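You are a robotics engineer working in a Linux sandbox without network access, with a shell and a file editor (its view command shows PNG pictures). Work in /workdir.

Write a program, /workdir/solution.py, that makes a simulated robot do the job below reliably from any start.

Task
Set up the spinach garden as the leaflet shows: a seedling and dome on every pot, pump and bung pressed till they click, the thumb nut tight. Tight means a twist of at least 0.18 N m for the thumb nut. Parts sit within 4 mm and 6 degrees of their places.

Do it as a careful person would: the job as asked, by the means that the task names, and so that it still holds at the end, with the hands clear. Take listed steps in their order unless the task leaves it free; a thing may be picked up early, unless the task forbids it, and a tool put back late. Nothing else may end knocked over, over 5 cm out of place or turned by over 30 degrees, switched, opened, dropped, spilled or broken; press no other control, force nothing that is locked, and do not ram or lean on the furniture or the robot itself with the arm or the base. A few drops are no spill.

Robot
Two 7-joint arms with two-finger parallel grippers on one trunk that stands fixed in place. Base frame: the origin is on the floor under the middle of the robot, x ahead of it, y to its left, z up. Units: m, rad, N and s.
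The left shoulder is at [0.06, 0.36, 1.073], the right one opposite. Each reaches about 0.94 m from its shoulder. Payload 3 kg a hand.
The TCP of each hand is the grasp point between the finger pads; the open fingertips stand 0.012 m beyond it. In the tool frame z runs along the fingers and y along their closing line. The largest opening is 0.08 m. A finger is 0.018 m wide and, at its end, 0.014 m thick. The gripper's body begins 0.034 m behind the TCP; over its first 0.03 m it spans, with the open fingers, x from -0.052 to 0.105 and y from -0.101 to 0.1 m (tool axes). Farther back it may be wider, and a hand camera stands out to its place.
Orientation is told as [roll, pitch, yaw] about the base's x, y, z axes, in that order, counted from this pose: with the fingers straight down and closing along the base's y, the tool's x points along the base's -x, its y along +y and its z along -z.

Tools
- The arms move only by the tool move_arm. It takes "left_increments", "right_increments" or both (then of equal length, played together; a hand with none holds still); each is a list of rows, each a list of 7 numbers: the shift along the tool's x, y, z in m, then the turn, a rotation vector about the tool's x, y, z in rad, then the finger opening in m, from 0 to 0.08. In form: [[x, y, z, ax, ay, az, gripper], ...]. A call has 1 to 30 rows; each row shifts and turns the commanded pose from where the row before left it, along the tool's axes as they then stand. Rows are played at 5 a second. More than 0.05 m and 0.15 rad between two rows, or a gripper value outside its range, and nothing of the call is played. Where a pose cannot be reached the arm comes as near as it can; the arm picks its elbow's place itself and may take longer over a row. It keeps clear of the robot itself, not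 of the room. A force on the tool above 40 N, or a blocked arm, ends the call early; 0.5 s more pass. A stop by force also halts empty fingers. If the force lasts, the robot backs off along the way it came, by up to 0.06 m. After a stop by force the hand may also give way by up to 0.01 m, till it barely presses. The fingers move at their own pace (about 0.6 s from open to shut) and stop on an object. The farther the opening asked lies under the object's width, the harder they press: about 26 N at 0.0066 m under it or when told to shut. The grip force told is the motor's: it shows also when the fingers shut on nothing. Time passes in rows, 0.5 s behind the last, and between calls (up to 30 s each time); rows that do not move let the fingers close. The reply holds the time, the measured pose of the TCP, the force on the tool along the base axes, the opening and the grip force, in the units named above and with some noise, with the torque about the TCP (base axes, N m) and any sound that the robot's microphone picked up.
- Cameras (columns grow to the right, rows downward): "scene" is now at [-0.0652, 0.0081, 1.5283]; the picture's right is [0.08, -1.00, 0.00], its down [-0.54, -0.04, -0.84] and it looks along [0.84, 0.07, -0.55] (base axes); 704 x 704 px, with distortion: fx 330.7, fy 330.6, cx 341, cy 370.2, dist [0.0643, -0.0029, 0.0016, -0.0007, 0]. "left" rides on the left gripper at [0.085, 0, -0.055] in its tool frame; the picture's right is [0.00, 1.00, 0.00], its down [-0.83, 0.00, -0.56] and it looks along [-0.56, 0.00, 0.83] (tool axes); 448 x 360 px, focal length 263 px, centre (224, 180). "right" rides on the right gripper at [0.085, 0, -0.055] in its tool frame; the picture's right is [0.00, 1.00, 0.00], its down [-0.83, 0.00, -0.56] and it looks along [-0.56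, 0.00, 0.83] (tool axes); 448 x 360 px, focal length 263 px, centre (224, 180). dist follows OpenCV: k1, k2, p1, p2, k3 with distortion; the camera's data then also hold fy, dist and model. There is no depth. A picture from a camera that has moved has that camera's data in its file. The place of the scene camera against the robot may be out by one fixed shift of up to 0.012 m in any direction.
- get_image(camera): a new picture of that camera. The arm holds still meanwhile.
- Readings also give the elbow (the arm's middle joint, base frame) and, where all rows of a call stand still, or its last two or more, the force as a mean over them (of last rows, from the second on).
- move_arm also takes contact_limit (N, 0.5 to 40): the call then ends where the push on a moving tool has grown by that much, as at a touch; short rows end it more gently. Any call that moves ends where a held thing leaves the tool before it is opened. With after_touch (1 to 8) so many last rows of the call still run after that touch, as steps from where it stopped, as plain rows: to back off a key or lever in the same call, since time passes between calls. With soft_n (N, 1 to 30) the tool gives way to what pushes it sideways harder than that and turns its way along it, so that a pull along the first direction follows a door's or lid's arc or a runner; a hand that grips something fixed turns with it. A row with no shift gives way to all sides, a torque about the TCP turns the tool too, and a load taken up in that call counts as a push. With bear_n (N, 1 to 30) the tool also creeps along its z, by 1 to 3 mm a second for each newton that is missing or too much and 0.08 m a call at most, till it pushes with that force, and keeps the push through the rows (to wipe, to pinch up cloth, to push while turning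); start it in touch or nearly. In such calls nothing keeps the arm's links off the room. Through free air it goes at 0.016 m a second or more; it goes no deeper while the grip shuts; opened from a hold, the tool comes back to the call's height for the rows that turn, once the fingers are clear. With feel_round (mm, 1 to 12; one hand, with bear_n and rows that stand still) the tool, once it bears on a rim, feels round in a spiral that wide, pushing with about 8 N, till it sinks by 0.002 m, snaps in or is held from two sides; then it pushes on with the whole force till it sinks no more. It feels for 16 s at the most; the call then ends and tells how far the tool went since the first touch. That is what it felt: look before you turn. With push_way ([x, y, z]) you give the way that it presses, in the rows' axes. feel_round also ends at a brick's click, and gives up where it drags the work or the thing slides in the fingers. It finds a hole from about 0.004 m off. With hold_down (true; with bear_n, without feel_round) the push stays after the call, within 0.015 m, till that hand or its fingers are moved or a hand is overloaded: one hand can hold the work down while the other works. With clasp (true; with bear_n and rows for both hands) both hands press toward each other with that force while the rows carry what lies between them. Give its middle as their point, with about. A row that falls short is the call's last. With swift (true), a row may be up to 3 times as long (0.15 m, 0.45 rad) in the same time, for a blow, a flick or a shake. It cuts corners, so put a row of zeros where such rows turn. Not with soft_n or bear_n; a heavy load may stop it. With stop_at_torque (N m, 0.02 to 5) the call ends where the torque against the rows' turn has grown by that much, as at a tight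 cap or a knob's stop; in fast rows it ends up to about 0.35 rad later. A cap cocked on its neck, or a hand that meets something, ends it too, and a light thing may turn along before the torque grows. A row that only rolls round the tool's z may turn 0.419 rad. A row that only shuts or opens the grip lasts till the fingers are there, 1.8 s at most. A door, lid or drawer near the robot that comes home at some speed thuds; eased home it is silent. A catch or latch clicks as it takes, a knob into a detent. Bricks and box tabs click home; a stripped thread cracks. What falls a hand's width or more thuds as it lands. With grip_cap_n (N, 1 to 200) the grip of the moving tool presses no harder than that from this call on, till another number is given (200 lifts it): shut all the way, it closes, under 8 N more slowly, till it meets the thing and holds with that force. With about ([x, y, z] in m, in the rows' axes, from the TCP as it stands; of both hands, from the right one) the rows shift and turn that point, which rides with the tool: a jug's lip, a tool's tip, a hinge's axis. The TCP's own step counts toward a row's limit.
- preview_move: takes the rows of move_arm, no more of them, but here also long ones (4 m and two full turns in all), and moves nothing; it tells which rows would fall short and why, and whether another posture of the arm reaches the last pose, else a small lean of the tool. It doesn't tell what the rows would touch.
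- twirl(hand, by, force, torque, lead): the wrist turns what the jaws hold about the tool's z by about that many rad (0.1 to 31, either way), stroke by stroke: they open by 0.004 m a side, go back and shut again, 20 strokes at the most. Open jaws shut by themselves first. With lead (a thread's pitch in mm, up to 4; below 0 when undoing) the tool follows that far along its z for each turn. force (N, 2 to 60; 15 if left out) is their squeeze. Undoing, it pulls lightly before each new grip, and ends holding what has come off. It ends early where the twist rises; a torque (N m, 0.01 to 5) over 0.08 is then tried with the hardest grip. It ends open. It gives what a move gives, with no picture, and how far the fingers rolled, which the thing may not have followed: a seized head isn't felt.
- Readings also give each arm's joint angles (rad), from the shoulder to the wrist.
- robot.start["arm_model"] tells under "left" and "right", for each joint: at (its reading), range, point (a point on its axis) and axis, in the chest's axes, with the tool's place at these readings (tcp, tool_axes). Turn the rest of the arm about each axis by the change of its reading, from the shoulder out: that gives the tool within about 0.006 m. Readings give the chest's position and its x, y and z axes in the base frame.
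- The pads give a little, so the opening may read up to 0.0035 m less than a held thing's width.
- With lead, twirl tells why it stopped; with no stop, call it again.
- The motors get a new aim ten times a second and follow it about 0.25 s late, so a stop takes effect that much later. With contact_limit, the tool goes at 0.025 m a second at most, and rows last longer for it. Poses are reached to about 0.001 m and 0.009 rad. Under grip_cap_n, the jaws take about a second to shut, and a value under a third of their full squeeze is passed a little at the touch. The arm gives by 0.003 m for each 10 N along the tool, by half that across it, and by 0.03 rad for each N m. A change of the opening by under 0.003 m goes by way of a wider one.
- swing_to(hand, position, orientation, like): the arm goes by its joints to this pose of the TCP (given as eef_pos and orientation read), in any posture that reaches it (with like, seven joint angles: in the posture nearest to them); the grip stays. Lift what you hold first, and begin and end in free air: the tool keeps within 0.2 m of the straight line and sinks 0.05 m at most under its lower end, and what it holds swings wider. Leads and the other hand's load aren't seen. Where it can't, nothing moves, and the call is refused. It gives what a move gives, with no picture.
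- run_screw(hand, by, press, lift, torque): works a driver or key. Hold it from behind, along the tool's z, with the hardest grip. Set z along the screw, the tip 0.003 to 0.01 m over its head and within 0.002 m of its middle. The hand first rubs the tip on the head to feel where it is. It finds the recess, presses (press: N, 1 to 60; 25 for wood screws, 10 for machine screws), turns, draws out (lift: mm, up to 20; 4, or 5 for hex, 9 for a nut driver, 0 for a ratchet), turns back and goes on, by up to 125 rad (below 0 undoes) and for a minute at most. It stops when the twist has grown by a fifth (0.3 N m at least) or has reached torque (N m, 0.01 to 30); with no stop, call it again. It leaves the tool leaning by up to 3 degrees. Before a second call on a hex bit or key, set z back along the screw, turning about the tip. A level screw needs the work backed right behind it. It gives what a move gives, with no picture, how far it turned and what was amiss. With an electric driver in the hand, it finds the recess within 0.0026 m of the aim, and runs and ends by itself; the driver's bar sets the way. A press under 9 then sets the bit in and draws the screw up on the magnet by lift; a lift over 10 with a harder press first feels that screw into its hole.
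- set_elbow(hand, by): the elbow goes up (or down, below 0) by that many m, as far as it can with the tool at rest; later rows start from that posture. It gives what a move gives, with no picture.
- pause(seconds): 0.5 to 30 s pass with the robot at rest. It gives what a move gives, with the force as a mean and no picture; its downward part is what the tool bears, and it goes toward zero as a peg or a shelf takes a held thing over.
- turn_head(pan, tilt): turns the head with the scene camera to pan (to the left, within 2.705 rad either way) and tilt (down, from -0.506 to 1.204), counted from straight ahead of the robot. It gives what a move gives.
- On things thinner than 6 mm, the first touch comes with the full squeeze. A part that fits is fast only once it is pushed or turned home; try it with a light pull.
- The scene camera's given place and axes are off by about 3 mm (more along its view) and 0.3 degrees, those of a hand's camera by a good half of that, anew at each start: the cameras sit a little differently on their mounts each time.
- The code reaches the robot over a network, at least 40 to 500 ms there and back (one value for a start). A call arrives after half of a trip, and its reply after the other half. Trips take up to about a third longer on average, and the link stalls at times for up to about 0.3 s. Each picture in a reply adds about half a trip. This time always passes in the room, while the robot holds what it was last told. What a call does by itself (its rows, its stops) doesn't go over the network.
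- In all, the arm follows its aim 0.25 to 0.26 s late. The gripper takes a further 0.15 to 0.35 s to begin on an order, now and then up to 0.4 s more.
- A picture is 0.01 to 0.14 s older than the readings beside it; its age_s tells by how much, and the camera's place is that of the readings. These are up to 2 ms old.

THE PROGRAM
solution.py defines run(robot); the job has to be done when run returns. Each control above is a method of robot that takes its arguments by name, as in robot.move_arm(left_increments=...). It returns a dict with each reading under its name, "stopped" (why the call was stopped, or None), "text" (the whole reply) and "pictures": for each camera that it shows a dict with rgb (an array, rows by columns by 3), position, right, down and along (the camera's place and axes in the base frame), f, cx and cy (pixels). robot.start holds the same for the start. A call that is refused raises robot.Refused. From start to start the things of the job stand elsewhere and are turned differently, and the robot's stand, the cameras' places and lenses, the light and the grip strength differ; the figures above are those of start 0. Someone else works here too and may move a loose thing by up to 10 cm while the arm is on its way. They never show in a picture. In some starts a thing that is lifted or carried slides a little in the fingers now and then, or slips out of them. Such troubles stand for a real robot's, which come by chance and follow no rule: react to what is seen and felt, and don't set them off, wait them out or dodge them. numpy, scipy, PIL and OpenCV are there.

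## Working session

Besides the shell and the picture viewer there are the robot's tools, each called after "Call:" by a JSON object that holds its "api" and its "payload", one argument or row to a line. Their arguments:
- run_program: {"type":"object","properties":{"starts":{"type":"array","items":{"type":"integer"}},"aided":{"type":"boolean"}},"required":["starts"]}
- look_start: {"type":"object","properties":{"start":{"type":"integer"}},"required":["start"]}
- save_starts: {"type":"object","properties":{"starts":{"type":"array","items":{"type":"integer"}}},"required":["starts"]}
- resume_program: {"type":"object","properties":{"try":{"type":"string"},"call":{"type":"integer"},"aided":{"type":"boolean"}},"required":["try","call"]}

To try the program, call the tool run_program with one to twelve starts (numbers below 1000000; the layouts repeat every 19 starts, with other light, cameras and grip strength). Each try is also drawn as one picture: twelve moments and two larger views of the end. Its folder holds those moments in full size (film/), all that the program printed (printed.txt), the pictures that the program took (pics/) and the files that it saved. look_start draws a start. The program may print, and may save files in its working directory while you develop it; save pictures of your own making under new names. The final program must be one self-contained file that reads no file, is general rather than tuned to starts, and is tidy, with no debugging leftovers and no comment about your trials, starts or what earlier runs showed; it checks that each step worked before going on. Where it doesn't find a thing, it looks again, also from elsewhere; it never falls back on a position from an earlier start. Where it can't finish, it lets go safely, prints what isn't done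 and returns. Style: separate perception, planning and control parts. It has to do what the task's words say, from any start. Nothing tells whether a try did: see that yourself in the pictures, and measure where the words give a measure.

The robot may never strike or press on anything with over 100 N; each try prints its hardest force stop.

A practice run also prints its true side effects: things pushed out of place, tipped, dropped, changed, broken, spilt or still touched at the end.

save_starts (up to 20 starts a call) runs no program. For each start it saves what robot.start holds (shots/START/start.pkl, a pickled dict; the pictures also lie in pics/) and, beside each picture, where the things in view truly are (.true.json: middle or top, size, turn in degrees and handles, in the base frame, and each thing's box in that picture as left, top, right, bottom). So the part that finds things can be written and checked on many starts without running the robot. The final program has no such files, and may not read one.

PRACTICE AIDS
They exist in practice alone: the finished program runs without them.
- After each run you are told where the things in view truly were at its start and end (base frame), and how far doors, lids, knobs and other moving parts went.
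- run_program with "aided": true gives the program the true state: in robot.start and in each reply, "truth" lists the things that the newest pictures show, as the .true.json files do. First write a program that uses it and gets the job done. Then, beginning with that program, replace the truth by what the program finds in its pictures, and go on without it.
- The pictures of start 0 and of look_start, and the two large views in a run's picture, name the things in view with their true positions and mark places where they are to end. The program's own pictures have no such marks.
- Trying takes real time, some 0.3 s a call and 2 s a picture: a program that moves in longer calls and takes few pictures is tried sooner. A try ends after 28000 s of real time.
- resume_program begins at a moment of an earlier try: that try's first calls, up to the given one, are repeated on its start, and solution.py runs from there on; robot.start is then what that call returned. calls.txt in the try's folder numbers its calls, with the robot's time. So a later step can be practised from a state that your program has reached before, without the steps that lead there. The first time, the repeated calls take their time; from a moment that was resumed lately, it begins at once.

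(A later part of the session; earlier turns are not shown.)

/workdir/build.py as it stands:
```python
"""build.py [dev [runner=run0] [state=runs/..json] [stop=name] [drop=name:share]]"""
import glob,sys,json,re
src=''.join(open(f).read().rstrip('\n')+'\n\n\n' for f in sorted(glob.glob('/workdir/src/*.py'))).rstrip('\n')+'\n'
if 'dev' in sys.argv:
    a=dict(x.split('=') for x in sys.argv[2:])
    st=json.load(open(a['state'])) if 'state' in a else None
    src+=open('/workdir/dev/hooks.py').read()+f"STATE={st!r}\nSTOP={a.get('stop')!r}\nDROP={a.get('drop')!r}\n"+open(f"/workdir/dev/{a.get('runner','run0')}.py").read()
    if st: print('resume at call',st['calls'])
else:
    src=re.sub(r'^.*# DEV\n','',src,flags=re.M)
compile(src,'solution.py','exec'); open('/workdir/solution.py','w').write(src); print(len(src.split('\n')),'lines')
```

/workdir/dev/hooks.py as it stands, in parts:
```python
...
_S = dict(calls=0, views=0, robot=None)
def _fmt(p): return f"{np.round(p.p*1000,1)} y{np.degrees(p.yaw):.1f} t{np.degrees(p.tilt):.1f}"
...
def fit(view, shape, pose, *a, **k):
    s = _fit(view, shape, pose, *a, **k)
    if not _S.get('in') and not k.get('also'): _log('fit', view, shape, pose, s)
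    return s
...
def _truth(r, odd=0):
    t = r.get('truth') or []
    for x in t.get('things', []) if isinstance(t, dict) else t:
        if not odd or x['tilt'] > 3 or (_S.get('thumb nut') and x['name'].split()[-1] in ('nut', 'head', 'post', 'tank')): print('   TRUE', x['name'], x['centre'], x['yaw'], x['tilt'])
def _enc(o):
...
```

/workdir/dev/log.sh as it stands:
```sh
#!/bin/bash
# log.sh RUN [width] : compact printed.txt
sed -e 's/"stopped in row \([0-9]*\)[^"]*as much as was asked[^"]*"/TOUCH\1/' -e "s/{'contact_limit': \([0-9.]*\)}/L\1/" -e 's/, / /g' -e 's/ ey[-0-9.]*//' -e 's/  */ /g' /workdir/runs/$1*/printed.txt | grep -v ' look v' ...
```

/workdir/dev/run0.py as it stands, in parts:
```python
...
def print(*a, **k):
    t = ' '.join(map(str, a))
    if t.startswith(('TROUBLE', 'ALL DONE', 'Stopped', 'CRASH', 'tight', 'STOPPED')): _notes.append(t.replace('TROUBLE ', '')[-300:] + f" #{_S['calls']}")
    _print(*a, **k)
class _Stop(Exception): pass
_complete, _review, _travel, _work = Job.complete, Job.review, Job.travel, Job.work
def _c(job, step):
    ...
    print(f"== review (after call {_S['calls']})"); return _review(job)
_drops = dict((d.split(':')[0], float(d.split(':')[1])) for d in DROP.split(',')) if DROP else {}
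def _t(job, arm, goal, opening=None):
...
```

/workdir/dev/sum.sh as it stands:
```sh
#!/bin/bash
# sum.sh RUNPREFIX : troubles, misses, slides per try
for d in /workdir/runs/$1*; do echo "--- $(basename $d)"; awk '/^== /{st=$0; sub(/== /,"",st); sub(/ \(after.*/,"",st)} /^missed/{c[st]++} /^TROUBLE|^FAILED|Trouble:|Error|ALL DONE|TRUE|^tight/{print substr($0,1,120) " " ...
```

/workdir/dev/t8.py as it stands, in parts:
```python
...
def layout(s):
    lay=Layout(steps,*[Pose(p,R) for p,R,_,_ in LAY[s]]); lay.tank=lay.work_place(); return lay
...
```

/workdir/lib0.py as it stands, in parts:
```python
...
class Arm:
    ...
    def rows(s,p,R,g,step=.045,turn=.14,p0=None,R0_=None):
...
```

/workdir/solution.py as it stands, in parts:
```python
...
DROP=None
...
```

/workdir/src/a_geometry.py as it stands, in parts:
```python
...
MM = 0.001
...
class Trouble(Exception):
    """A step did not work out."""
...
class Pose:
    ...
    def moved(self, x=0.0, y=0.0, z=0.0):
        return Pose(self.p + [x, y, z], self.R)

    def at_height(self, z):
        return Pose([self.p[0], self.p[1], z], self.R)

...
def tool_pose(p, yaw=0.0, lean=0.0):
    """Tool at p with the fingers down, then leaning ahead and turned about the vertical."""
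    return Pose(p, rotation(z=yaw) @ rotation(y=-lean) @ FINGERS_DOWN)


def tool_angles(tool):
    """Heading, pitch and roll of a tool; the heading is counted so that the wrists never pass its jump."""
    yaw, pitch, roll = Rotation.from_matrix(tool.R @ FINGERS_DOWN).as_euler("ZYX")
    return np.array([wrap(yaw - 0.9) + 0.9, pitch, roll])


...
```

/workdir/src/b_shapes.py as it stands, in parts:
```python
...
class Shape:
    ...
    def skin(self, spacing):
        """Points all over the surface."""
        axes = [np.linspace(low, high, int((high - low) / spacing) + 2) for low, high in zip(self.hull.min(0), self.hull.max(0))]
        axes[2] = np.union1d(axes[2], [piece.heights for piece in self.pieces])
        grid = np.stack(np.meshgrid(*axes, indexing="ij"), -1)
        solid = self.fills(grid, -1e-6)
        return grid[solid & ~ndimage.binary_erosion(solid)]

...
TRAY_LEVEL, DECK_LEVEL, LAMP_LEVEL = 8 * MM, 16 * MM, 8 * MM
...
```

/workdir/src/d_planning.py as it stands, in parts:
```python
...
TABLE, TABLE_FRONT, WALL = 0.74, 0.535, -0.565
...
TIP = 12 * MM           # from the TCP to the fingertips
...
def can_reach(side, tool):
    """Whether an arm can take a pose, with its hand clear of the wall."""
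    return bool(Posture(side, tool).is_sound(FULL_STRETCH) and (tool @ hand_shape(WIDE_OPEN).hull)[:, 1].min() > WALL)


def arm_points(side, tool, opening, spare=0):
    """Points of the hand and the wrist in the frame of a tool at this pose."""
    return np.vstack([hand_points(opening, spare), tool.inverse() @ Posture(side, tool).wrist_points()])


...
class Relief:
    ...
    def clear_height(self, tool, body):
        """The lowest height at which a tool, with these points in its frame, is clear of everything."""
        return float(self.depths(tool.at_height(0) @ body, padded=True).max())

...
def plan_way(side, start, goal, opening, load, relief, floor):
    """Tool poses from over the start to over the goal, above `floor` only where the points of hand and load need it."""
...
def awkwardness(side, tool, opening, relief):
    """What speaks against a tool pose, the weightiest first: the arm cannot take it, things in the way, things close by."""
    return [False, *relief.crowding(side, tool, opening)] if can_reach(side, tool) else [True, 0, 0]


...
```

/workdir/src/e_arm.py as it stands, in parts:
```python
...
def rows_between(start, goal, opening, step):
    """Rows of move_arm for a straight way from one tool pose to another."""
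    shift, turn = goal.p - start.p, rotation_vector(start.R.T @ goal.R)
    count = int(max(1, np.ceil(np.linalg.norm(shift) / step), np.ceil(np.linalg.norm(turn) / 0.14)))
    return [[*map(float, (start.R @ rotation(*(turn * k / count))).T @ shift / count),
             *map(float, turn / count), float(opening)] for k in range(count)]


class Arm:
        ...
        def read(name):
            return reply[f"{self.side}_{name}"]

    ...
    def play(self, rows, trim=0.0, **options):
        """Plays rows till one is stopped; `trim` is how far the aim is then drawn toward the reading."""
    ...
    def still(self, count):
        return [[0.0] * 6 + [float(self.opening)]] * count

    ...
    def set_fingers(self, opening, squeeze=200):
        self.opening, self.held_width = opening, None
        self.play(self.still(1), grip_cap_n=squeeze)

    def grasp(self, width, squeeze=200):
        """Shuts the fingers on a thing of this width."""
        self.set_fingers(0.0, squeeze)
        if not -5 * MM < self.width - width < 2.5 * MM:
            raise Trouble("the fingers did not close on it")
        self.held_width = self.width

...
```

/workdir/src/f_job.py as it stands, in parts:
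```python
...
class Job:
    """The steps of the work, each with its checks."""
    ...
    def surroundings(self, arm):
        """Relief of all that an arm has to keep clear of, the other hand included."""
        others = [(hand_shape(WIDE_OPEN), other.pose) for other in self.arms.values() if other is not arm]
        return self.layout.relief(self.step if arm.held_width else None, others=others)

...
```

```bash
cd /workdir; dev/sum.sh 036; dev/log.sh 036_start111 200 | sed -n 1,32p; grep -c set_elbow runs/036*/printed.txt
```

```text
--- 036_start111
dome 4 0.29     slid [-0.1  0.1 -0.8] 0.007 0.82 0.74 #251
post 0.33     slid [-3.9  0.6 -1.6] 0.026 0.9 0.44 #268
   TRUE garden tank [0.663, 0.013, 0.778] -93.0 0 #330
   TRUE lamp post [0.733, 0.009, 0.868] -93.0 1 #330
   TRUE garden tank [0.663, 0.013, 0.778] -93.0 0 #334
   TRUE lamp post [0.733, 0.009, 0.868] -93.0 1 #334
   TRUE garden tank [0.663, 0.013, 0.778] -93.0 0 #337
   TRUE lamp post [0.733, 0.009, 0.868] -93.0 1 #337
tight 0.0 0.26 #405
   TRUE garden tank [0.663, 0.013, 0.778] -93.0 0 #406
   TRUE lamp post [0.735, 0.009, 0.868] -94.0 0 #406
   TRUE garden tank [0.663, 0.013, 0.778] -93.0 0 #408
   TRUE lamp post [0.735, 0.009, 0.868] -92.0 0 #408
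   TRUE garden tank [0.663, 0.013, 0.778] -93.0 0 #410
   TRUE lamp post [0.735, 0.009, 0.868] -90.0 0 #410
   TRUE garden tank [0.663, 0.013, 0.778] -93.0 0 #412
   TRUE lamp post [0.735, 0.009, 0.868] -90.0 0 #412
   TRUE garden tank [0.663, 0.013, 0.778] -93.0 0 #415
   TRUE lamp post [0.733, 0.009, 0.868] -93.0 1 #415
   TRUE garden tank [0.663, 0.013, 0.778] -93.0 0 #418
   TRUE lamp post [0.733, 0.009, 0.868] -93.0 1 #418
ALL DONE #420
tight 0.0 0.26 #405; ALL DONE #420 #420
misses: level stick x2; deck x2; lamp x4; post x5;  hunts:  calls #420
--- 036_start112
bung 0.42     slid [ 0.6 -0.1  0.3] 0.023 0.72 0.62 #82
   TRUE garden tank [0.668, 0.009, 0.778] -88.0 0 #297
   TRUE lamp post [0.738, 0.011, 0.868] -88.0 1 #297
   TRUE garden tank [0.668, 0.009, 0.778] -88.0 0 #301
   TRUE lamp post [0.738, 0.011, 0.868] -88.0 1 #301
   TRUE garden tank [0.668, 0.009, 0.778] -88.0 0 #304
   TRUE lamp post [0.738, 0.011, 0.868] -88.0 1 #304
tight 0.0 0.24 #371
   TRUE garden tank [0.668, 0.009, 0.778] -88.0 0 #372
   TRUE lamp post [0.74, 0.011, 0.868] -89.0 0 #372
   TRUE garden tank [0.668, 0.009, 0.778] -88.0 0 #374
   TRUE lamp post [0.74, 0.011, 0.868] -87.0 0 #374
   TRUE garden tank [0.668, 0.009, 0.778] -88.0 0 #376
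   TRUE lamp post [0.74, 0.012, 0.868] -85.0 0 #376
   TRUE garden tank [0.668, 0.009, 0.778] -88.0 0 #378
   TRUE lamp post [0.74, 0.012, 0.868] -85.0 0 #378
   TRUE garden tank [0.668, 0.009, 0.778] -88.0 0 #381
   TRUE lamp post [0.738, 0.011, 0.868] -88.0 1 #381
   TRUE garden tank [0.668, 0.009, 0.778] -88.0 0 #384
   TRUE lamp post [0.738, 0.011, 0.868] -88.0 1 #384
ALL DONE #386
tight 0.0 0.24 #371; ALL DONE #386 #386
misses: level stick x1; deck x3; lamp x1;  hunts:  calls #386
 search r180 0.9s tank: [845.8 30.5 740. ] y-4.2 t0.0 d[45.8 30.5 0. ] m0.85 v0.71
 search r180 1.6s tray: [ 613.5 -277.9 748. ] y-1.8 t0.0 d[-46.5 22.1 -0. ] m0.89 v1.00
 search r180 0.5s deck: [667. 366.1 756. ] y-10.1 t0.0 d[-53. 66.1 0. ] m1.00 v0.93
 #1 t9.5 r 18 p[673.1 -262.2 1030.1] o[0.002 0.002 1.569] F[0.23 0.13 0.0] M[0.0 -0.02 0.0] w80.2/0.0 q[-0.0 1.0 -1.4] 
 #2 t14.3 l 20 p[806.9 35.3 865.6] o[0.002 -0.174 -0.078] F[0.0 0.05 -0.23] M[-0.01 -0.03 0.02] w80.1/0.2 q[-0.2 0.9 0.4] 
 fit tank: [845.8 31.1 740. ] y-4.2 t0.0 d[0.1 0.7 0. ] m0.56 v0.69
 search r7 0.2s tank: [849.8 30.8 740. ] y-4.2 t0.0 d[4. 0.4 0. ] m0.81 v0.70
 #4 t15.7 l 1 p[810.7 34.6 836.0] o[0.0 -0.176 -0.073] F[-0.1 0.1 0.8] M[-0.01 -0.02 0.03] w80.1/0.0 q[-0.2 0.9 0.4] 
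 #5 t17.7 l 7 L3.0 p[809.0 33.8 807.5] o[0.002 -0.175 -0.07] F[0.9 0.0 -1.0] M[-0.01 0.01 0.01] w80.1/0.1 q[-0.2 0.9 0.4] 
 #6 t22.7 l 22 p[602.1 10.7 806.8] o[-0.003 -0.176 -0.053] F[-0.6 -0.8 0.5] M[0.01 -0.02 0.02] w80.1/0.0 q[-0.2 0.4 0.7] 
 #7 t23.6 l 1 {'grip_cap_n': 200} p[602.4 10.5 807.2] o[-0.003 -0.178 -0.053] F[-0.06 0.22 -0.09] M[-0.01 -0.02 -0.04] w80.1/0.0 q[-0.2 0.4 0.7] 
 #8 t24.6 l 2 p[601.8 10.2 862.7] o[-0.003 -0.178 -0.054] F[-0.3 1.4 -1.5] M[-0.03 0.01 0.0] w80.1/0.1 q[-0.2 0.5 0.7] 
 #9 t26.9 l 8 p[592.8 7.8 959.6] o[0.002 -0.004 -0.002] F[0.03 -0.04 0.13] M[0.0 -0.01 -0.01] w80.1/0.2 q[-0.0 0.9 0.6] 
 fit tank: [644.1 8.9 740. ] y-3.6 t0.0 d[ 0.6 0.8 -0. ] m0.45 v1.00
 search r7 0.2s tank: [647.7 13.1 740. ] y-2.8 t0.0 d[ 4.3 5. -0. ] m0.89 v1.00
 #11 t31.7 l 17 p[614.4 426.5 991.5] o[0.002 -0.004 -0.002] F[0.14 0.52 0.14] M[-0.01 0.0 0.0] w80.1/0.1 q[0.0 0.9 -0.1] 
== pump (after call 11)
 #12 t37.9 r 23 p[814.0 -385.4 825.5] o[0.004 0.002 -0.029] F[0.51 0.19 -0.16] M[0.0 -0.02 0.04] w23.5/0.0 q[0.1 1.0 -0.1] 
 fit pump: [ 813.9 -386.7 748. ] y-1.4 t0.0 d[ 0.6 -0.4 -0. ] m0.98 v1.00
 #14 t39.1 r 1 p[814.7 -386.4 812.1] o[0.004 0.002 -0.029] F[-0.8 0.7 0.0] M[0.03 -0.02 -0.02] w23.5/0.1 q[0.1 0.9 -0.1] 
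 #15 t40.9 r 6 L3.0 p[813.8 -386.8 792.2] o[0.004 0.002 -0.029] F[-0.2 0.2 0.4] M[0.01 0.01 0.01] w23.5/0.0 q[0.1 0.9 -0.1] 
 #16 t42.3 r 1 {'grip_cap_n': 200} p[813.8 -386.7 792.2] o[0.004 0.002 -0.029] F[-0.38 -0.5 0.21] M[-0.02 -0.02 -0.02] w8.7/39.4 q[0.1 0.9 -0.1] 
 fit pump: [ 814.5 -386.7 748. ] y-1.7 t0.3 d[ 0.6 -0.2 0.3] m0.83 v0.56
 #18 t43.6 r 2 p[813.7 -387.6 806.0] o[0.004 0.002 -0.029] F[-0.6 0.1 0.1] M[-0.04 -0.01 -0.01] w8.7/39.3 q[0.1 0.9 -0.1] 
 #19 t49.0 r 22 p[609.6 14.5 874.9] o[-0.005 0.002 -0.052] F[-0.46 0.24 -0.71] M[-0.01 -0.01 0.03] w8.7/38.8 q[0.0 0.8 0.6] 
 rest 1.0 39
 fit tank: [647.5 13.9 740. ] y-2.8 t0.0 d[-0.2 0.7 -0. ] m0.94 v0.69
 search r7 0.2s tank: [647.5 13.9 740. ] y-2.8 t0.0 d[-0.2 0.7 -0. ] m0.94 v0.69
 #21 t50.9 r 4 p[611.3 15.1 810.7] o[-0.005 0.002 -0.052] F[-0.2 -0.3 -0.2] M[-0.01 0.02 0.0] w8.7/38.8 q[0.1 0.7 0.6] 
 #22 t54.4 r 20 L3.0 p[611.2 15.1 792.4] o[-0.003 0.002 -0.052] F[-0.4 0.1 1.0] M[0.08 -0.05 -0.03] w8.7/39.3 q[0.1 0.7 0.6] ['heard: snap' TOUCH14]
gap pump 0.2
 #23 t55.6 r 1 {'grip_cap_n': 200} p[611.3 16.2 792.2] o[-0.003 0.002 -0.052] F[-0.46 -0.45 0.5] M[-0.03 -0.02 -0.02] w23.8/0.0 q[0.1 0.7 0.6] 
runs/036_start111/printed.txt:0
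runs/036_start112/printed.txt:0
```

```bash
cd /workdir/dev; python3 - <<'E'
s=open('run0.py').read()
i=s.index('_drops = dict'); j=s.index('Job.complete, Job.review')
s=s[:i]+'''_drops = dict(d.split(':') for d in DROP.split(',')) if DROP else {}
def _t(job, arm, goal, opening=None):
    if arm.held_width and job.step.name in _drops:
        spec = _drops.pop(job.step.name); rng = np.random.default_rng(int(abs(arm.pose.p[1]) * 1e5))
        share = rng.uniform(.15, 1) if spec[0] == 'r' else float(spec.rstrip('t'))
        way = plan_way(arm.side, arm.aim, goal, job.grasp.opening, job.grip @ job.step.shape.skin(4*MM), job.surroundings(arm), TABLE + TRAY_LEVEL + job.step.handling.top + TIP + 3*MM)
        way = way[:1 + int(share % 1 * len(way))]; at, rows = arm.aim, []
        if share > 1: way = [w.moved(z=.03 * int(share)) for w in way]
        if spec[-1] == 't':
            for _ in range(50):
                g = tool_pose(way[-1].p, rng.uniform(-1.8, 2.6), -0.9)
                g = g.at_height(job.surroundings(arm).clear_height(g, np.vstack([arm_points(arm.side, g, job.grasp.opening, 8), job.grip @ job.step.shape.hull])) + .012)
                if can_reach(arm.side, g) and g.p[2] < way[-1].p[2] + .04: break
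            _travel(job, arm, g); arm.set_fingers(job.grasp.opening + .01)
        else:
            for g in way: at, rows = g, rows + rows_between(at, g, arm.opening, .04)
            for r in rows[-3:]: r[6] = job.grasp.opening
            arm.held_width = None; arm.opening = job.grasp.opening; arm.play(rows + arm.still(2))
        _S['slip'] = 1
        raise Trouble(f'DROPPED at {share:.2f}')
    _travel(job, arm, goal, opening)
'''+s[j:]
open('run0.py','w').write(s)
s=open('hooks.py').read()
s=s.replace(" or (_S.get('thumb nut') and x['name'].split()[-1] in ('nut', 'head', 'post', 'tank'))","")
s=s.replace("    if not _S.get('in') and not k.get('also'): _log","    if not _S.get('in') and not k.get('also') and not _S.get('quiet'): _log")
s+='''
_fn = Job.follow_neighbours
def _fn2(job, view, step):
    before = dict(job.layout.loose); _S['quiet'] = True
    try: _fn(job, view, step)
    finally: _S['quiet'] = False
    print('    neighbours', [(s.name, np.round((p.p - before[s].p) * 1000)[:2].tolist()) for s, p in job.layout.loose.items() if p is not before[s]], 'lost', [s.name for s in job.lost])
Job.follow_neighbours = _fn2
def _announce(name):
    f = getattr(Job, name)
    def g(job, *a, **k):
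        print(f"-- {name} #{_S['calls']}", *([_fmt(a[0])] if name == 'move_tank' else [np.round(tool_angles(a[1].tool), 2), 'z', round(a[1].point[2] * 1000), 'w', round(a[1].width * 1000, 1), 'part', _fmt(job.layout.loose[a[0]]), awkwardness(a[0].handling.side, a[1].tool, a[1].opening, a[2])] if name == 'hover' else []))
        return f(job, *a, **k)
    setattr(Job, name, g)
for _n in ('hunt', 'move_tank', 'set_down', 'hover'): _announce(_n)
'''
open('hooks.py','w').write(s)
E
cat > story.sh <<'E'
#!/bin/bash
# story.sh RUN : outline of a try
for d in /workdir/runs/$1*; do echo "--- $(basename $d)"; grep -E '^(== |-- |TROUBLE|FAILED|ALL DONE|CRASH|STOPPED|   TRUE|    neighbours.*(\(|\[.[a-z]))|set_elbow|Error' $d/printed.txt | sed -e 's/  */ /g' -e 's/ (after call \([0-9]*\))/ #\1/' | uniq | awk '/^== /{if(n>1||b~/TROUBLE|hunt/) printf "%s", b; b=$0"\n"; n=0; next} {b=b $0"\n"; n++} END{printf "%s", b}' | cut -c1-${2:-150}; done
E
chmod +x story.sh; cd ..; python3 build.py dev "drop=pump:rt,deck:r,level stick:r,bung:r" "stop=pot 1"
```

```text
2049 lines
```

Call:
{"api": "run_program", "payload": {
  "starts": [1,2,3,4],
  "aided": true
}}

```text
start 1: the program crashed; ended at 0 s after 0 calls; force stops 0; side effects: none; picture: runs/037_start1/film.png
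truly, at the start (base frame, m): garden tank middle [0.828, 0.06, 0.778], turned -83.0 degrees; planting deck middle [0.673, 0.374, 0.77], turned -96.0 degrees; net pot middle [0.6, -0.19, 0.77], turned -84.0 degrees; spinach seedling middle [0.667, -0.182, 0.781], turned -84.0 degrees; seedling dome middle [0.734, -0.175, 0.773], turned -84.0 degrees; net pot middle [0.608, -0.257, 0.77], turned -84.0 degrees; spinach seedling middle [0.674, -0.25, 0.781], turned -84.0 degrees; seedling dome middle [0.742, -0.242, 0.773], turned -84.0 degrees; net pot middle [0.615, -0.325, 0.77], turned -84.0 degrees; spinach seedling middle [0.682, -0.317, 0.781], turned -84.0 degrees; seedling dome middle [0.749, -0.31, 0.773], turned -84.0 degrees; net pot middle [0.623, -0.393, 0.77], turned -84.0 degrees; spinach seedling middle [0.69, -0.385, 0.781], turned -84.0 degrees; seedling dome middle [0.757, -0.377, 0.773], turned -84.0 degrees; level stick middle [0.802, -0.167, 0.781], turned -84.0 degrees; lamp post middle [0.88, -0.261, 0.85], turned -84.0 degrees
truly, at the end (base frame, m): garden tank middle [0.828, 0.06, 0.778], turned -83.0 degrees; planting deck middle [0.673, 0.374, 0.77], turned -96.0 degrees; net pot middle [0.6, -0.19, 0.77], turned -84.0 degrees; spinach seedling middle [0.667, -0.182, 0.781], turned -84.0 degrees; seedling dome middle [0.734, -0.175, 0.773], turned -84.0 degrees; net pot middle [0.608, -0.257, 0.77], turned -84.0 degrees; spinach seedling middle [0.674, -0.25, 0.781], turned -84.0 degrees; seedling dome middle [0.742, -0.242, 0.773], turned -84.0 degrees; net pot middle [0.615, -0.325, 0.77], turned -84.0 degrees; spinach seedling middle [0.682, -0.317, 0.781], turned -84.0 degrees; seedling dome middle [0.749, -0.31, 0.773], turned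 -84.0 degrees; net pot middle [0.623, -0.393, 0.77], turned -84.0 degrees; spinach seedling middle [0.69, -0.385, 0.781], turned -84.0 degrees; seedling dome middle [0.757, -0.377, 0.773], turned -84.0 degrees; level stick middle [0.802, -0.167, 0.781], turned -84.0 degrees; lamp post middle [0.88, -0.261, 0.85], turned -84.0 degrees
Traceback (most recent call last):
  File "solution.py", line 2019, in <module>
    _drops = dict((d.split(':')[0], float(d.split(':')[1])) for d in DROP.split(',')) if DROP else {}
             ~~~~^^^^^^^^^^^^^^^^^^^^^^^^^^^^^^^^^^^^^^^^^^^^^^^^^^^^^^^^^^^^^^^^^^^^
  File "solution.py", line 2019, in <genexpr>
    _drops = dict((d.split(':')[0], float(d.split(':')[1])) for d in DROP.split(',')) if DROP else {}
                                    ~~~~~^^^^^^^^^^^^^^^^^
ValueError: could not convert string to float: 'rt'

start 2: the program crashed; ended at 0 s after 0 calls; force stops 0; side effects: none; picture: runs/037_start2/film.png
truly, at the start (base frame, m): garden tank middle [0.815, -0.005, 0.778], turned -87.0 degrees; planting deck middle [0.666, 0.312, 0.77], turned -89.0 degrees; net pot middle [0.612, -0.189, 0.77], turned -89.0 degrees; spinach seedling middle [0.679, -0.188, 0.781], turned -89.0 degrees; seedling dome middle [0.747, -0.187, 0.773], turned -89.0 degrees; net pot middle [0.613, -0.257, 0.77], turned -89.0 degrees; spinach seedling middle [0.68, -0.256, 0.781], turned -89.0 degrees; seedling dome middle [0.748, -0.255, 0.773], turned -89.0 degrees; net pot middle [0.614, -0.325, 0.77], turned -89.0 degrees; spinach seedling middle [0.681, -0.324, 0.781], turned -89.0 degrees; seedling dome middle [0.749, -0.323, 0.773], turned -89.0 degrees; net pot middle [0.615, -0.393, 0.77], turned -89.0 degrees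; spinach seedling middle [0.682, -0.392, 0.781], turned -89.0 degrees; seedling dome middle [0.75, -0.391, 0.773], turned -89.0 degrees; level stick middle [0.815, -0.186, 0.781], turned -89.0 degrees; lamp post middle [0.884, -0.287, 0.85], turned -89.0 degrees
truly, at the end (base frame, m): garden tank middle [0.815, -0.005, 0.778], turned -87.0 degrees; planting deck middle [0.666, 0.312, 0.77], turned -89.0 degrees; net pot middle [0.612, -0.189, 0.77], turned -89.0 degrees; spinach seedling middle [0.679, -0.188, 0.781], turned -89.0 degrees; seedling dome middle [0.747, -0.187, 0.773], turned -89.0 degrees; net pot middle [0.613, -0.257, 0.77], turned -89.0 degrees; spinach seedling middle [0.68, -0.256, 0.781], turned -89.0 degrees; seedling dome middle [0.748, -0.255, 0.773], turned -89.0 degrees; net pot middle [0.614, -0.325, 0.77], turned -89.0 degrees; spinach seedling middle [0.681, -0.324, 0.781], turned -89.0 degrees; seedling dome middle [0.749, -0.323, 0.773], turned -89.0 degrees; net pot middle [0.615, -0.393, 0.77], turned -89.0 degrees; spinach seedling middle [0.682, -0.392, 0.781], turned -89.0 degrees; seedling dome middle [0.75, -0.391, 0.773], turned -89.0 degrees; level stick middle [0.815, -0.186, 0.781], turned -89.0 degrees; lamp post middle [0.884, -0.287, 0.85], turned -89.0 degrees
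Traceback (most recent call last):
  File "solution.py", line 2019, in <module>
    _drops = dict((d.split(':')[0], float(d.split(':')[1])) for d in DROP.split(',')) if DROP else {}
             ~~~~^^^^^^^^^^^^^^^^^^^^^^^^^^^^^^^^^^^^^^^^^^^^^^^^^^^^^^^^^^^^^^^^^^^^
  File "solution.py", line 2019, in <genexpr>
    _drops = dict((d.split(':')[0], float(d.split(':')[1])) for d in DROP.split(',')) if DROP else {}
                                    ~~~~~^^^^^^^^^^^^^^^^^
ValueError: could not convert string to float: 'rt'

start 3: the program crashed; ended at 0 s after 0 calls; force stops 0; side effects: none; picture: runs/037_start3/film.png
truly, at the start (base frame, m): garden tank middle [0.83, 0.046, 0.778], turned -91.0 degrees; planting deck middle [0.698, 0.35, 0.77], turned -85.0 degrees; net pot middle [0.62, -0.173, 0.77], turned -90.0 degrees; spinach seedling middle [0.687, -0.173, 0.781], turned -90.0 degrees; seedling dome middle [0.755, -0.173, 0.773], turned -90.0 degrees; net pot middle [0.62, -0.241, 0.77], turned -90.0 degrees; spinach seedling middle [0.687, -0.241, 0.781], turned -90.0 degrees; seedling dome middle [0.755, -0.241, 0.773], turned -90.0 degrees; net pot middle [0.62, -0.309, 0.77], turned -90.0 degrees; spinach seedling middle [0.687, -0.309, 0.781], turned -90.0 degrees; seedling dome middle [0.755, -0.309, 0.773], turned -90.0 degrees; net pot middle [0.62, -0.377, 0.77], turned -90.0 degrees; spinach seedling middle [0.687, -0.377, 0.781], turned -90.0 degrees; seedling dome middle [0.755, -0.377, 0.773], turned -90.0 degrees; level stick middle [0.823, -0.173, 0.781], turned -90.0 degrees; lamp post middle [0.89, -0.275, 0.85], turned -90.0 degrees
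truly, at the end (base frame, m): garden tank middle [0.83, 0.046, 0.778], turned -91.0 degrees; planting deck middle [0.698, 0.35, 0.77], turned -85.0 degrees; net pot middle [0.62, -0.173, 0.77], turned -90.0 degrees; spinach seedling middle [0.687, -0.173, 0.781], turned -90.0 degrees; seedling dome middle [0.755, -0.173, 0.773], turned -90.0 degrees; net pot middle [0.62, -0.241, 0.77], turned -90.0 degrees; spinach seedling middle [0.687, -0.241, 0.781], turned -90.0 degrees; seedling dome middle [0.755, -0.241, 0.773], turned -90.0 degrees; net pot middle [0.62, -0.309, 0.77], turned -90.0 degrees; spinach seedling middle [0.687, -0.309, 0.781], turned -90.0 degrees; seedling dome middle [0.755, -0.309, 0.773], turned -90.0 degrees; net pot middle [0.62, -0.377, 0.77], turned -90.0 degrees; spinach seedling middle [0.687, -0.377, 0.781], turned -90.0 degrees; seedling dome middle [0.755, -0.377, 0.773], turned -90.0 degrees; level stick middle [0.823, -0.173, 0.781], turned -90.0 degrees; lamp post middle [0.89, -0.275, 0.85], turned -90.0 degrees
Traceback (most recent call last):
  File "solution.py", line 2019, in <module>
    _drops = dict((d.split(':')[0], float(d.split(':')[1])) for d in DROP.split(',')) if DROP else {}
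             ~~~~^^^^^^^^^^^^^^^^^^^^^^^^^^^^^^^^^^^^^^^^^^^^^^^^^^^^^^^^^^^^^^^^^^^^
  File "solution.py", line 2019, in <genexpr>
    _drops = dict((d.split(':')[0], float(d.split(':')[1])) for d in DROP.split(',')) if DROP else {}
                                    ~~~~~^^^^^^^^^^^^^^^^^
ValueError: could not convert string to float: 'rt'

start 4: the program crashed; ended at 0 s after 0 calls; force stops 0; side effects: none; picture: runs/037_start4/film.png
truly, at the start (base frame, m): garden tank middle [0.818, 0.033, 0.778], turned -63.0 degrees; planting deck middle [0.705, 0.342, 0.77], turned -89.0 degrees; net pot middle [0.609, -0.219, 0.77], turned -90.0 degrees; spinach seedling middle [0.676, -0.219, 0.781], turned -90.0 degrees; seedling dome middle [0.744, -0.219, 0.773], turned -90.0 degrees; net pot middle [0.609, -0.287, 0.77], turned -90.0 degrees; spinach seedling middle [0.676, -0.287, 0.781], turned -90.0 degrees; seedling dome middle [0.744, -0.287, 0.773], turned -90.0 degrees; net pot middle [0.609, -0.355, 0.77], turned -90.0 degrees; spinach seedling middle [0.676, -0.355, 0.781], turned -90.0 degrees; seedling dome middle [0.744, -0.355, 0.773], turned -90.0 degrees; net pot middle [0.609, -0.423, 0.77], turned -90.0 degrees; spinach seedling middle [0.676, -0.423, 0.781], turned -90.0 degrees; seedling dome middle [0.744, -0.423, 0.773], turned -90.0 degrees; level stick middle [0.812, -0.219, 0.781], turned -90.0 degrees; lamp post middle [0.879, -0.321, 0.85], turned -90.0 degrees
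truly, at the end (base frame, m): garden tank middle [0.818, 0.033, 0.778], turned -63.0 degrees; planting deck middle [0.705, 0.342, 0.77], turned -89.0 degrees; net pot middle [0.609, -0.219, 0.77], turned -90.0 degrees; spinach seedling middle [0.676, -0.219, 0.781], turned -90.0 degrees; seedling dome middle [0.744, -0.219, 0.773], turned -90.0 degrees; net pot middle [0.609, -0.287, 0.77], turned -90.0 degrees; spinach seedling middle [0.676, -0.287, 0.781], turned -90.0 degrees; seedling dome middle [0.744, -0.287, 0.773], turned -90.0 degrees; net pot middle [0.609, -0.355, 0.77], turned -90.0 degrees; spinach seedling middle [0.676, -0.355, 0.781], turned -90.0 degrees; seedling dome middle [0.744, -0.355, 0.773], turned -90.0 degrees; net pot middle [0.609, -0.423, 0.77], turned -90.0 degrees; spinach seedling middle [0.676, -0.423, 0.781], turned -90.0 degrees; seedling dome middle [0.744, -0.423, 0.773], turned -90.0 degrees; level stick middle [0.812, -0.219, 0.781], turned -90.0 degrees; lamp post middle [0.879, -0.321, 0.85], turned -90.0 degrees
Traceback (most recent call last):
  File "solution.py", line 2019, in <module>
    _drops = dict((d.split(':')[0], float(d.split(':')[1])) for d in DROP.split(',')) if DROP else {}
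             ~~~~^^^^^^^^^^^^^^^^^^^^^^^^^^^^^^^^^^^^^^^^^^^^^^^^^^^^^^^^^^^^^^^^^^^^
  File "solution.py", line 2019, in <genexpr>
    _drops = dict((d.split(':')[0], float(d.split(':')[1])) for d in DROP.split(',')) if DROP else {}
                                    ~~~~~^^^^^^^^^^^^^^^^^
ValueError: could not convert string to float: 'rt'
```

```bash
cd /workdir; cat dev/run0.py; cat build.py; ls runs | tail -20
```

```text
_print, _notes = print, []
def print(*a, **k):
    t = ' '.join(map(str, a))
    if t.startswith(('TROUBLE', 'ALL DONE', 'Stopped', 'CRASH', 'tight', 'STOPPED')): _notes.append(t.replace('TROUBLE ', '')[-300:] + f" #{_S['calls']}")
    _print(*a, **k)
class _Stop(Exception): pass
_complete, _review, _travel, _work = Job.complete, Job.review, Job.travel, Job.work
def _c(job, step):
    _save(job, step.name if step.name not in _S else step.name + 'again'); _S[step.name] = 1
    if step.name == STOP: raise _Stop()
    return _complete(job, step)
def _r(job):
    print(f"== review (after call {_S['calls']})"); return _review(job)
_drops = dict(d.split(':') for d in DROP.split(',')) if DROP else {}
def _t(job, arm, goal, opening=None):
    if arm.held_width and job.step.name in _drops:
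        spec = _drops.pop(job.step.name); rng = np.random.default_rng(int(abs(arm.pose.p[1]) * 1e5))
        share = rng.uniform(.15, 1) if spec[0] == 'r' else float(spec.rstrip('t'))
        way = plan_way(arm.side, arm.aim, goal, job.grasp.opening, job.grip @ job.step.shape.skin(4*MM), job.surroundings(arm), TABLE + TRAY_LEVEL + job.step.handling.top + TIP + 3*MM)
        way = way[:1 + int(share % 1 * len(way))]; at, rows = arm.aim, []
        if share > 1: way = [w.moved(z=.03 * int(share)) for w in way]
        if spec[-1] == 't':
            for _ in range(50):
                g = tool_pose(way[-1].p, rng.uniform(-1.8, 2.6), -0.9)
                g = g.at_height(job.surroundings(arm).clear_height(g, np.vstack([arm_points(arm.side, g, job.grasp.opening, 8), job.grip @ job.step.shape.hull])) + .012)
                if can_reach(arm.side, g) and g.p[2] < way[-1].p[2] + .04: break
            _travel(job, arm, g); arm.set_fingers(job.grasp.opening + .01)
        else:
            for g in way: at, rows = g, rows + rows_between(at, g, arm.opening, .04)
            for r in rows[-3:]: r[6] = job.grasp.opening
            arm.held_width = None; arm.opening = job.grasp.opening; arm.play(rows + arm.still(2))
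        _S['slip'] = 1
        raise Trouble(f'DROPPED at {share:.2f}')
    _travel(job, arm, goal, opening)
Job.complete, Job.review, Job.travel, Job.work
def _c(job, step):
    _save(job, step.name if step.name not in _S else step.name + 'again'); _S[step.name] = 1
    if step.name == STOP: raise _Stop()
    return _complete(job, step)
def _r(job):
    print(f"== review (after call {_S['calls']})"); return _review(job)
_drops = dict((d.split(':')[0], float(d.split(':')[1])) for d in DROP.split(',')) if DROP else {}
def _t(job, arm, goal, opening=None):
    if arm.held_width and job.step.name in _drops:
        share = _drops.pop(job.step.name)
        way = plan_way(arm.side, arm.aim, goal, job.grasp.opening, job.grip @ job.step.shape.skin(4*MM), job.surroundings(arm), TABLE + TRAY_LEVEL + job.step.handling.top + TIP + 3*MM)
        way = way[:1 + int(share % 1 * len(way))]; at, rows = arm.aim, []
        if share > 1: way = [w.moved(z=.03 * int(share)) for w in way]
        for g in way: at, rows = g, rows + rows_between(at, g, arm.opening, .04)
        for r in rows[-3:]: r[6] = job.grasp.opening
        arm.held_width = None; arm.opening = job.grasp.opening; arm.play(rows + arm.still(2)); _S['slip'] = 1
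        raise Trouble('DROPPED on purpose')
    _travel(job, arm, goal, opening)
Job.complete, Job.review, Job.travel = _c, _r, _t
def _w(job):
    if STATE:
        _restore(job, STATE); job.survey = lambda: None
    try: _work(job)
    except _Stop: print('STOPPED as asked'); return
    except Exception:
        print('FAILED', _tb.format_exc()[-400:])
        for a in job.arms.values(): a.look()
        _truth(job.robot._r.get_image(camera='scene'), 1)
        raise
    print('ALL DONE')
Job.work = _w
_run = run
def run(robot):
    try: _run(_Robot(robot))
    except Exception: print('CRASH', _tb.format_exc()[-600:])
    _print('='*2100); _print('; '.join(_notes)[-1200:])
"""build.py [dev [runner=run0] [state=runs/..json] [stop=name] [drop=name:share]]"""
import glob,sys,json,re
src=''.join(open(f).read().rstrip('\n')+'\n\n\n' for f in sorted(glob.glob('/workdir/src/*.py'))).rstrip('\n')+'\n'
if 'dev' in sys.argv:
    a=dict(x.split('=') for x in sys.argv[2:])
    st=json.load(open(a['state'])) if 'state' in a else None
    src+=open('/workdir/dev/hooks.py').read()+f"STATE={st!r}\nSTOP={a.get('stop')!r}\nDROP={a.get('drop')!r}\n"+open(f"/workdir/dev/{a.get('runner','run0')}.py").read()
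    if st: print('resume at call',st['calls'])
else:
    src=re.sub(r'^.*# DEV\n','',src,flags=re.M)
compile(src,'solution.py','exec'); open('/workdir/solution.py','w').write(src); print(len(src.split('\n')),'lines')
030_start104
030_start105
031_start104
032_start104
033_start106
033_start107
033_start108
033_start109
033_start110
033_start111
033_start112
033_start113
034_start0
035_start0
036_start111
036_start112
037_start1
037_start2
037_start3
037_start4
```

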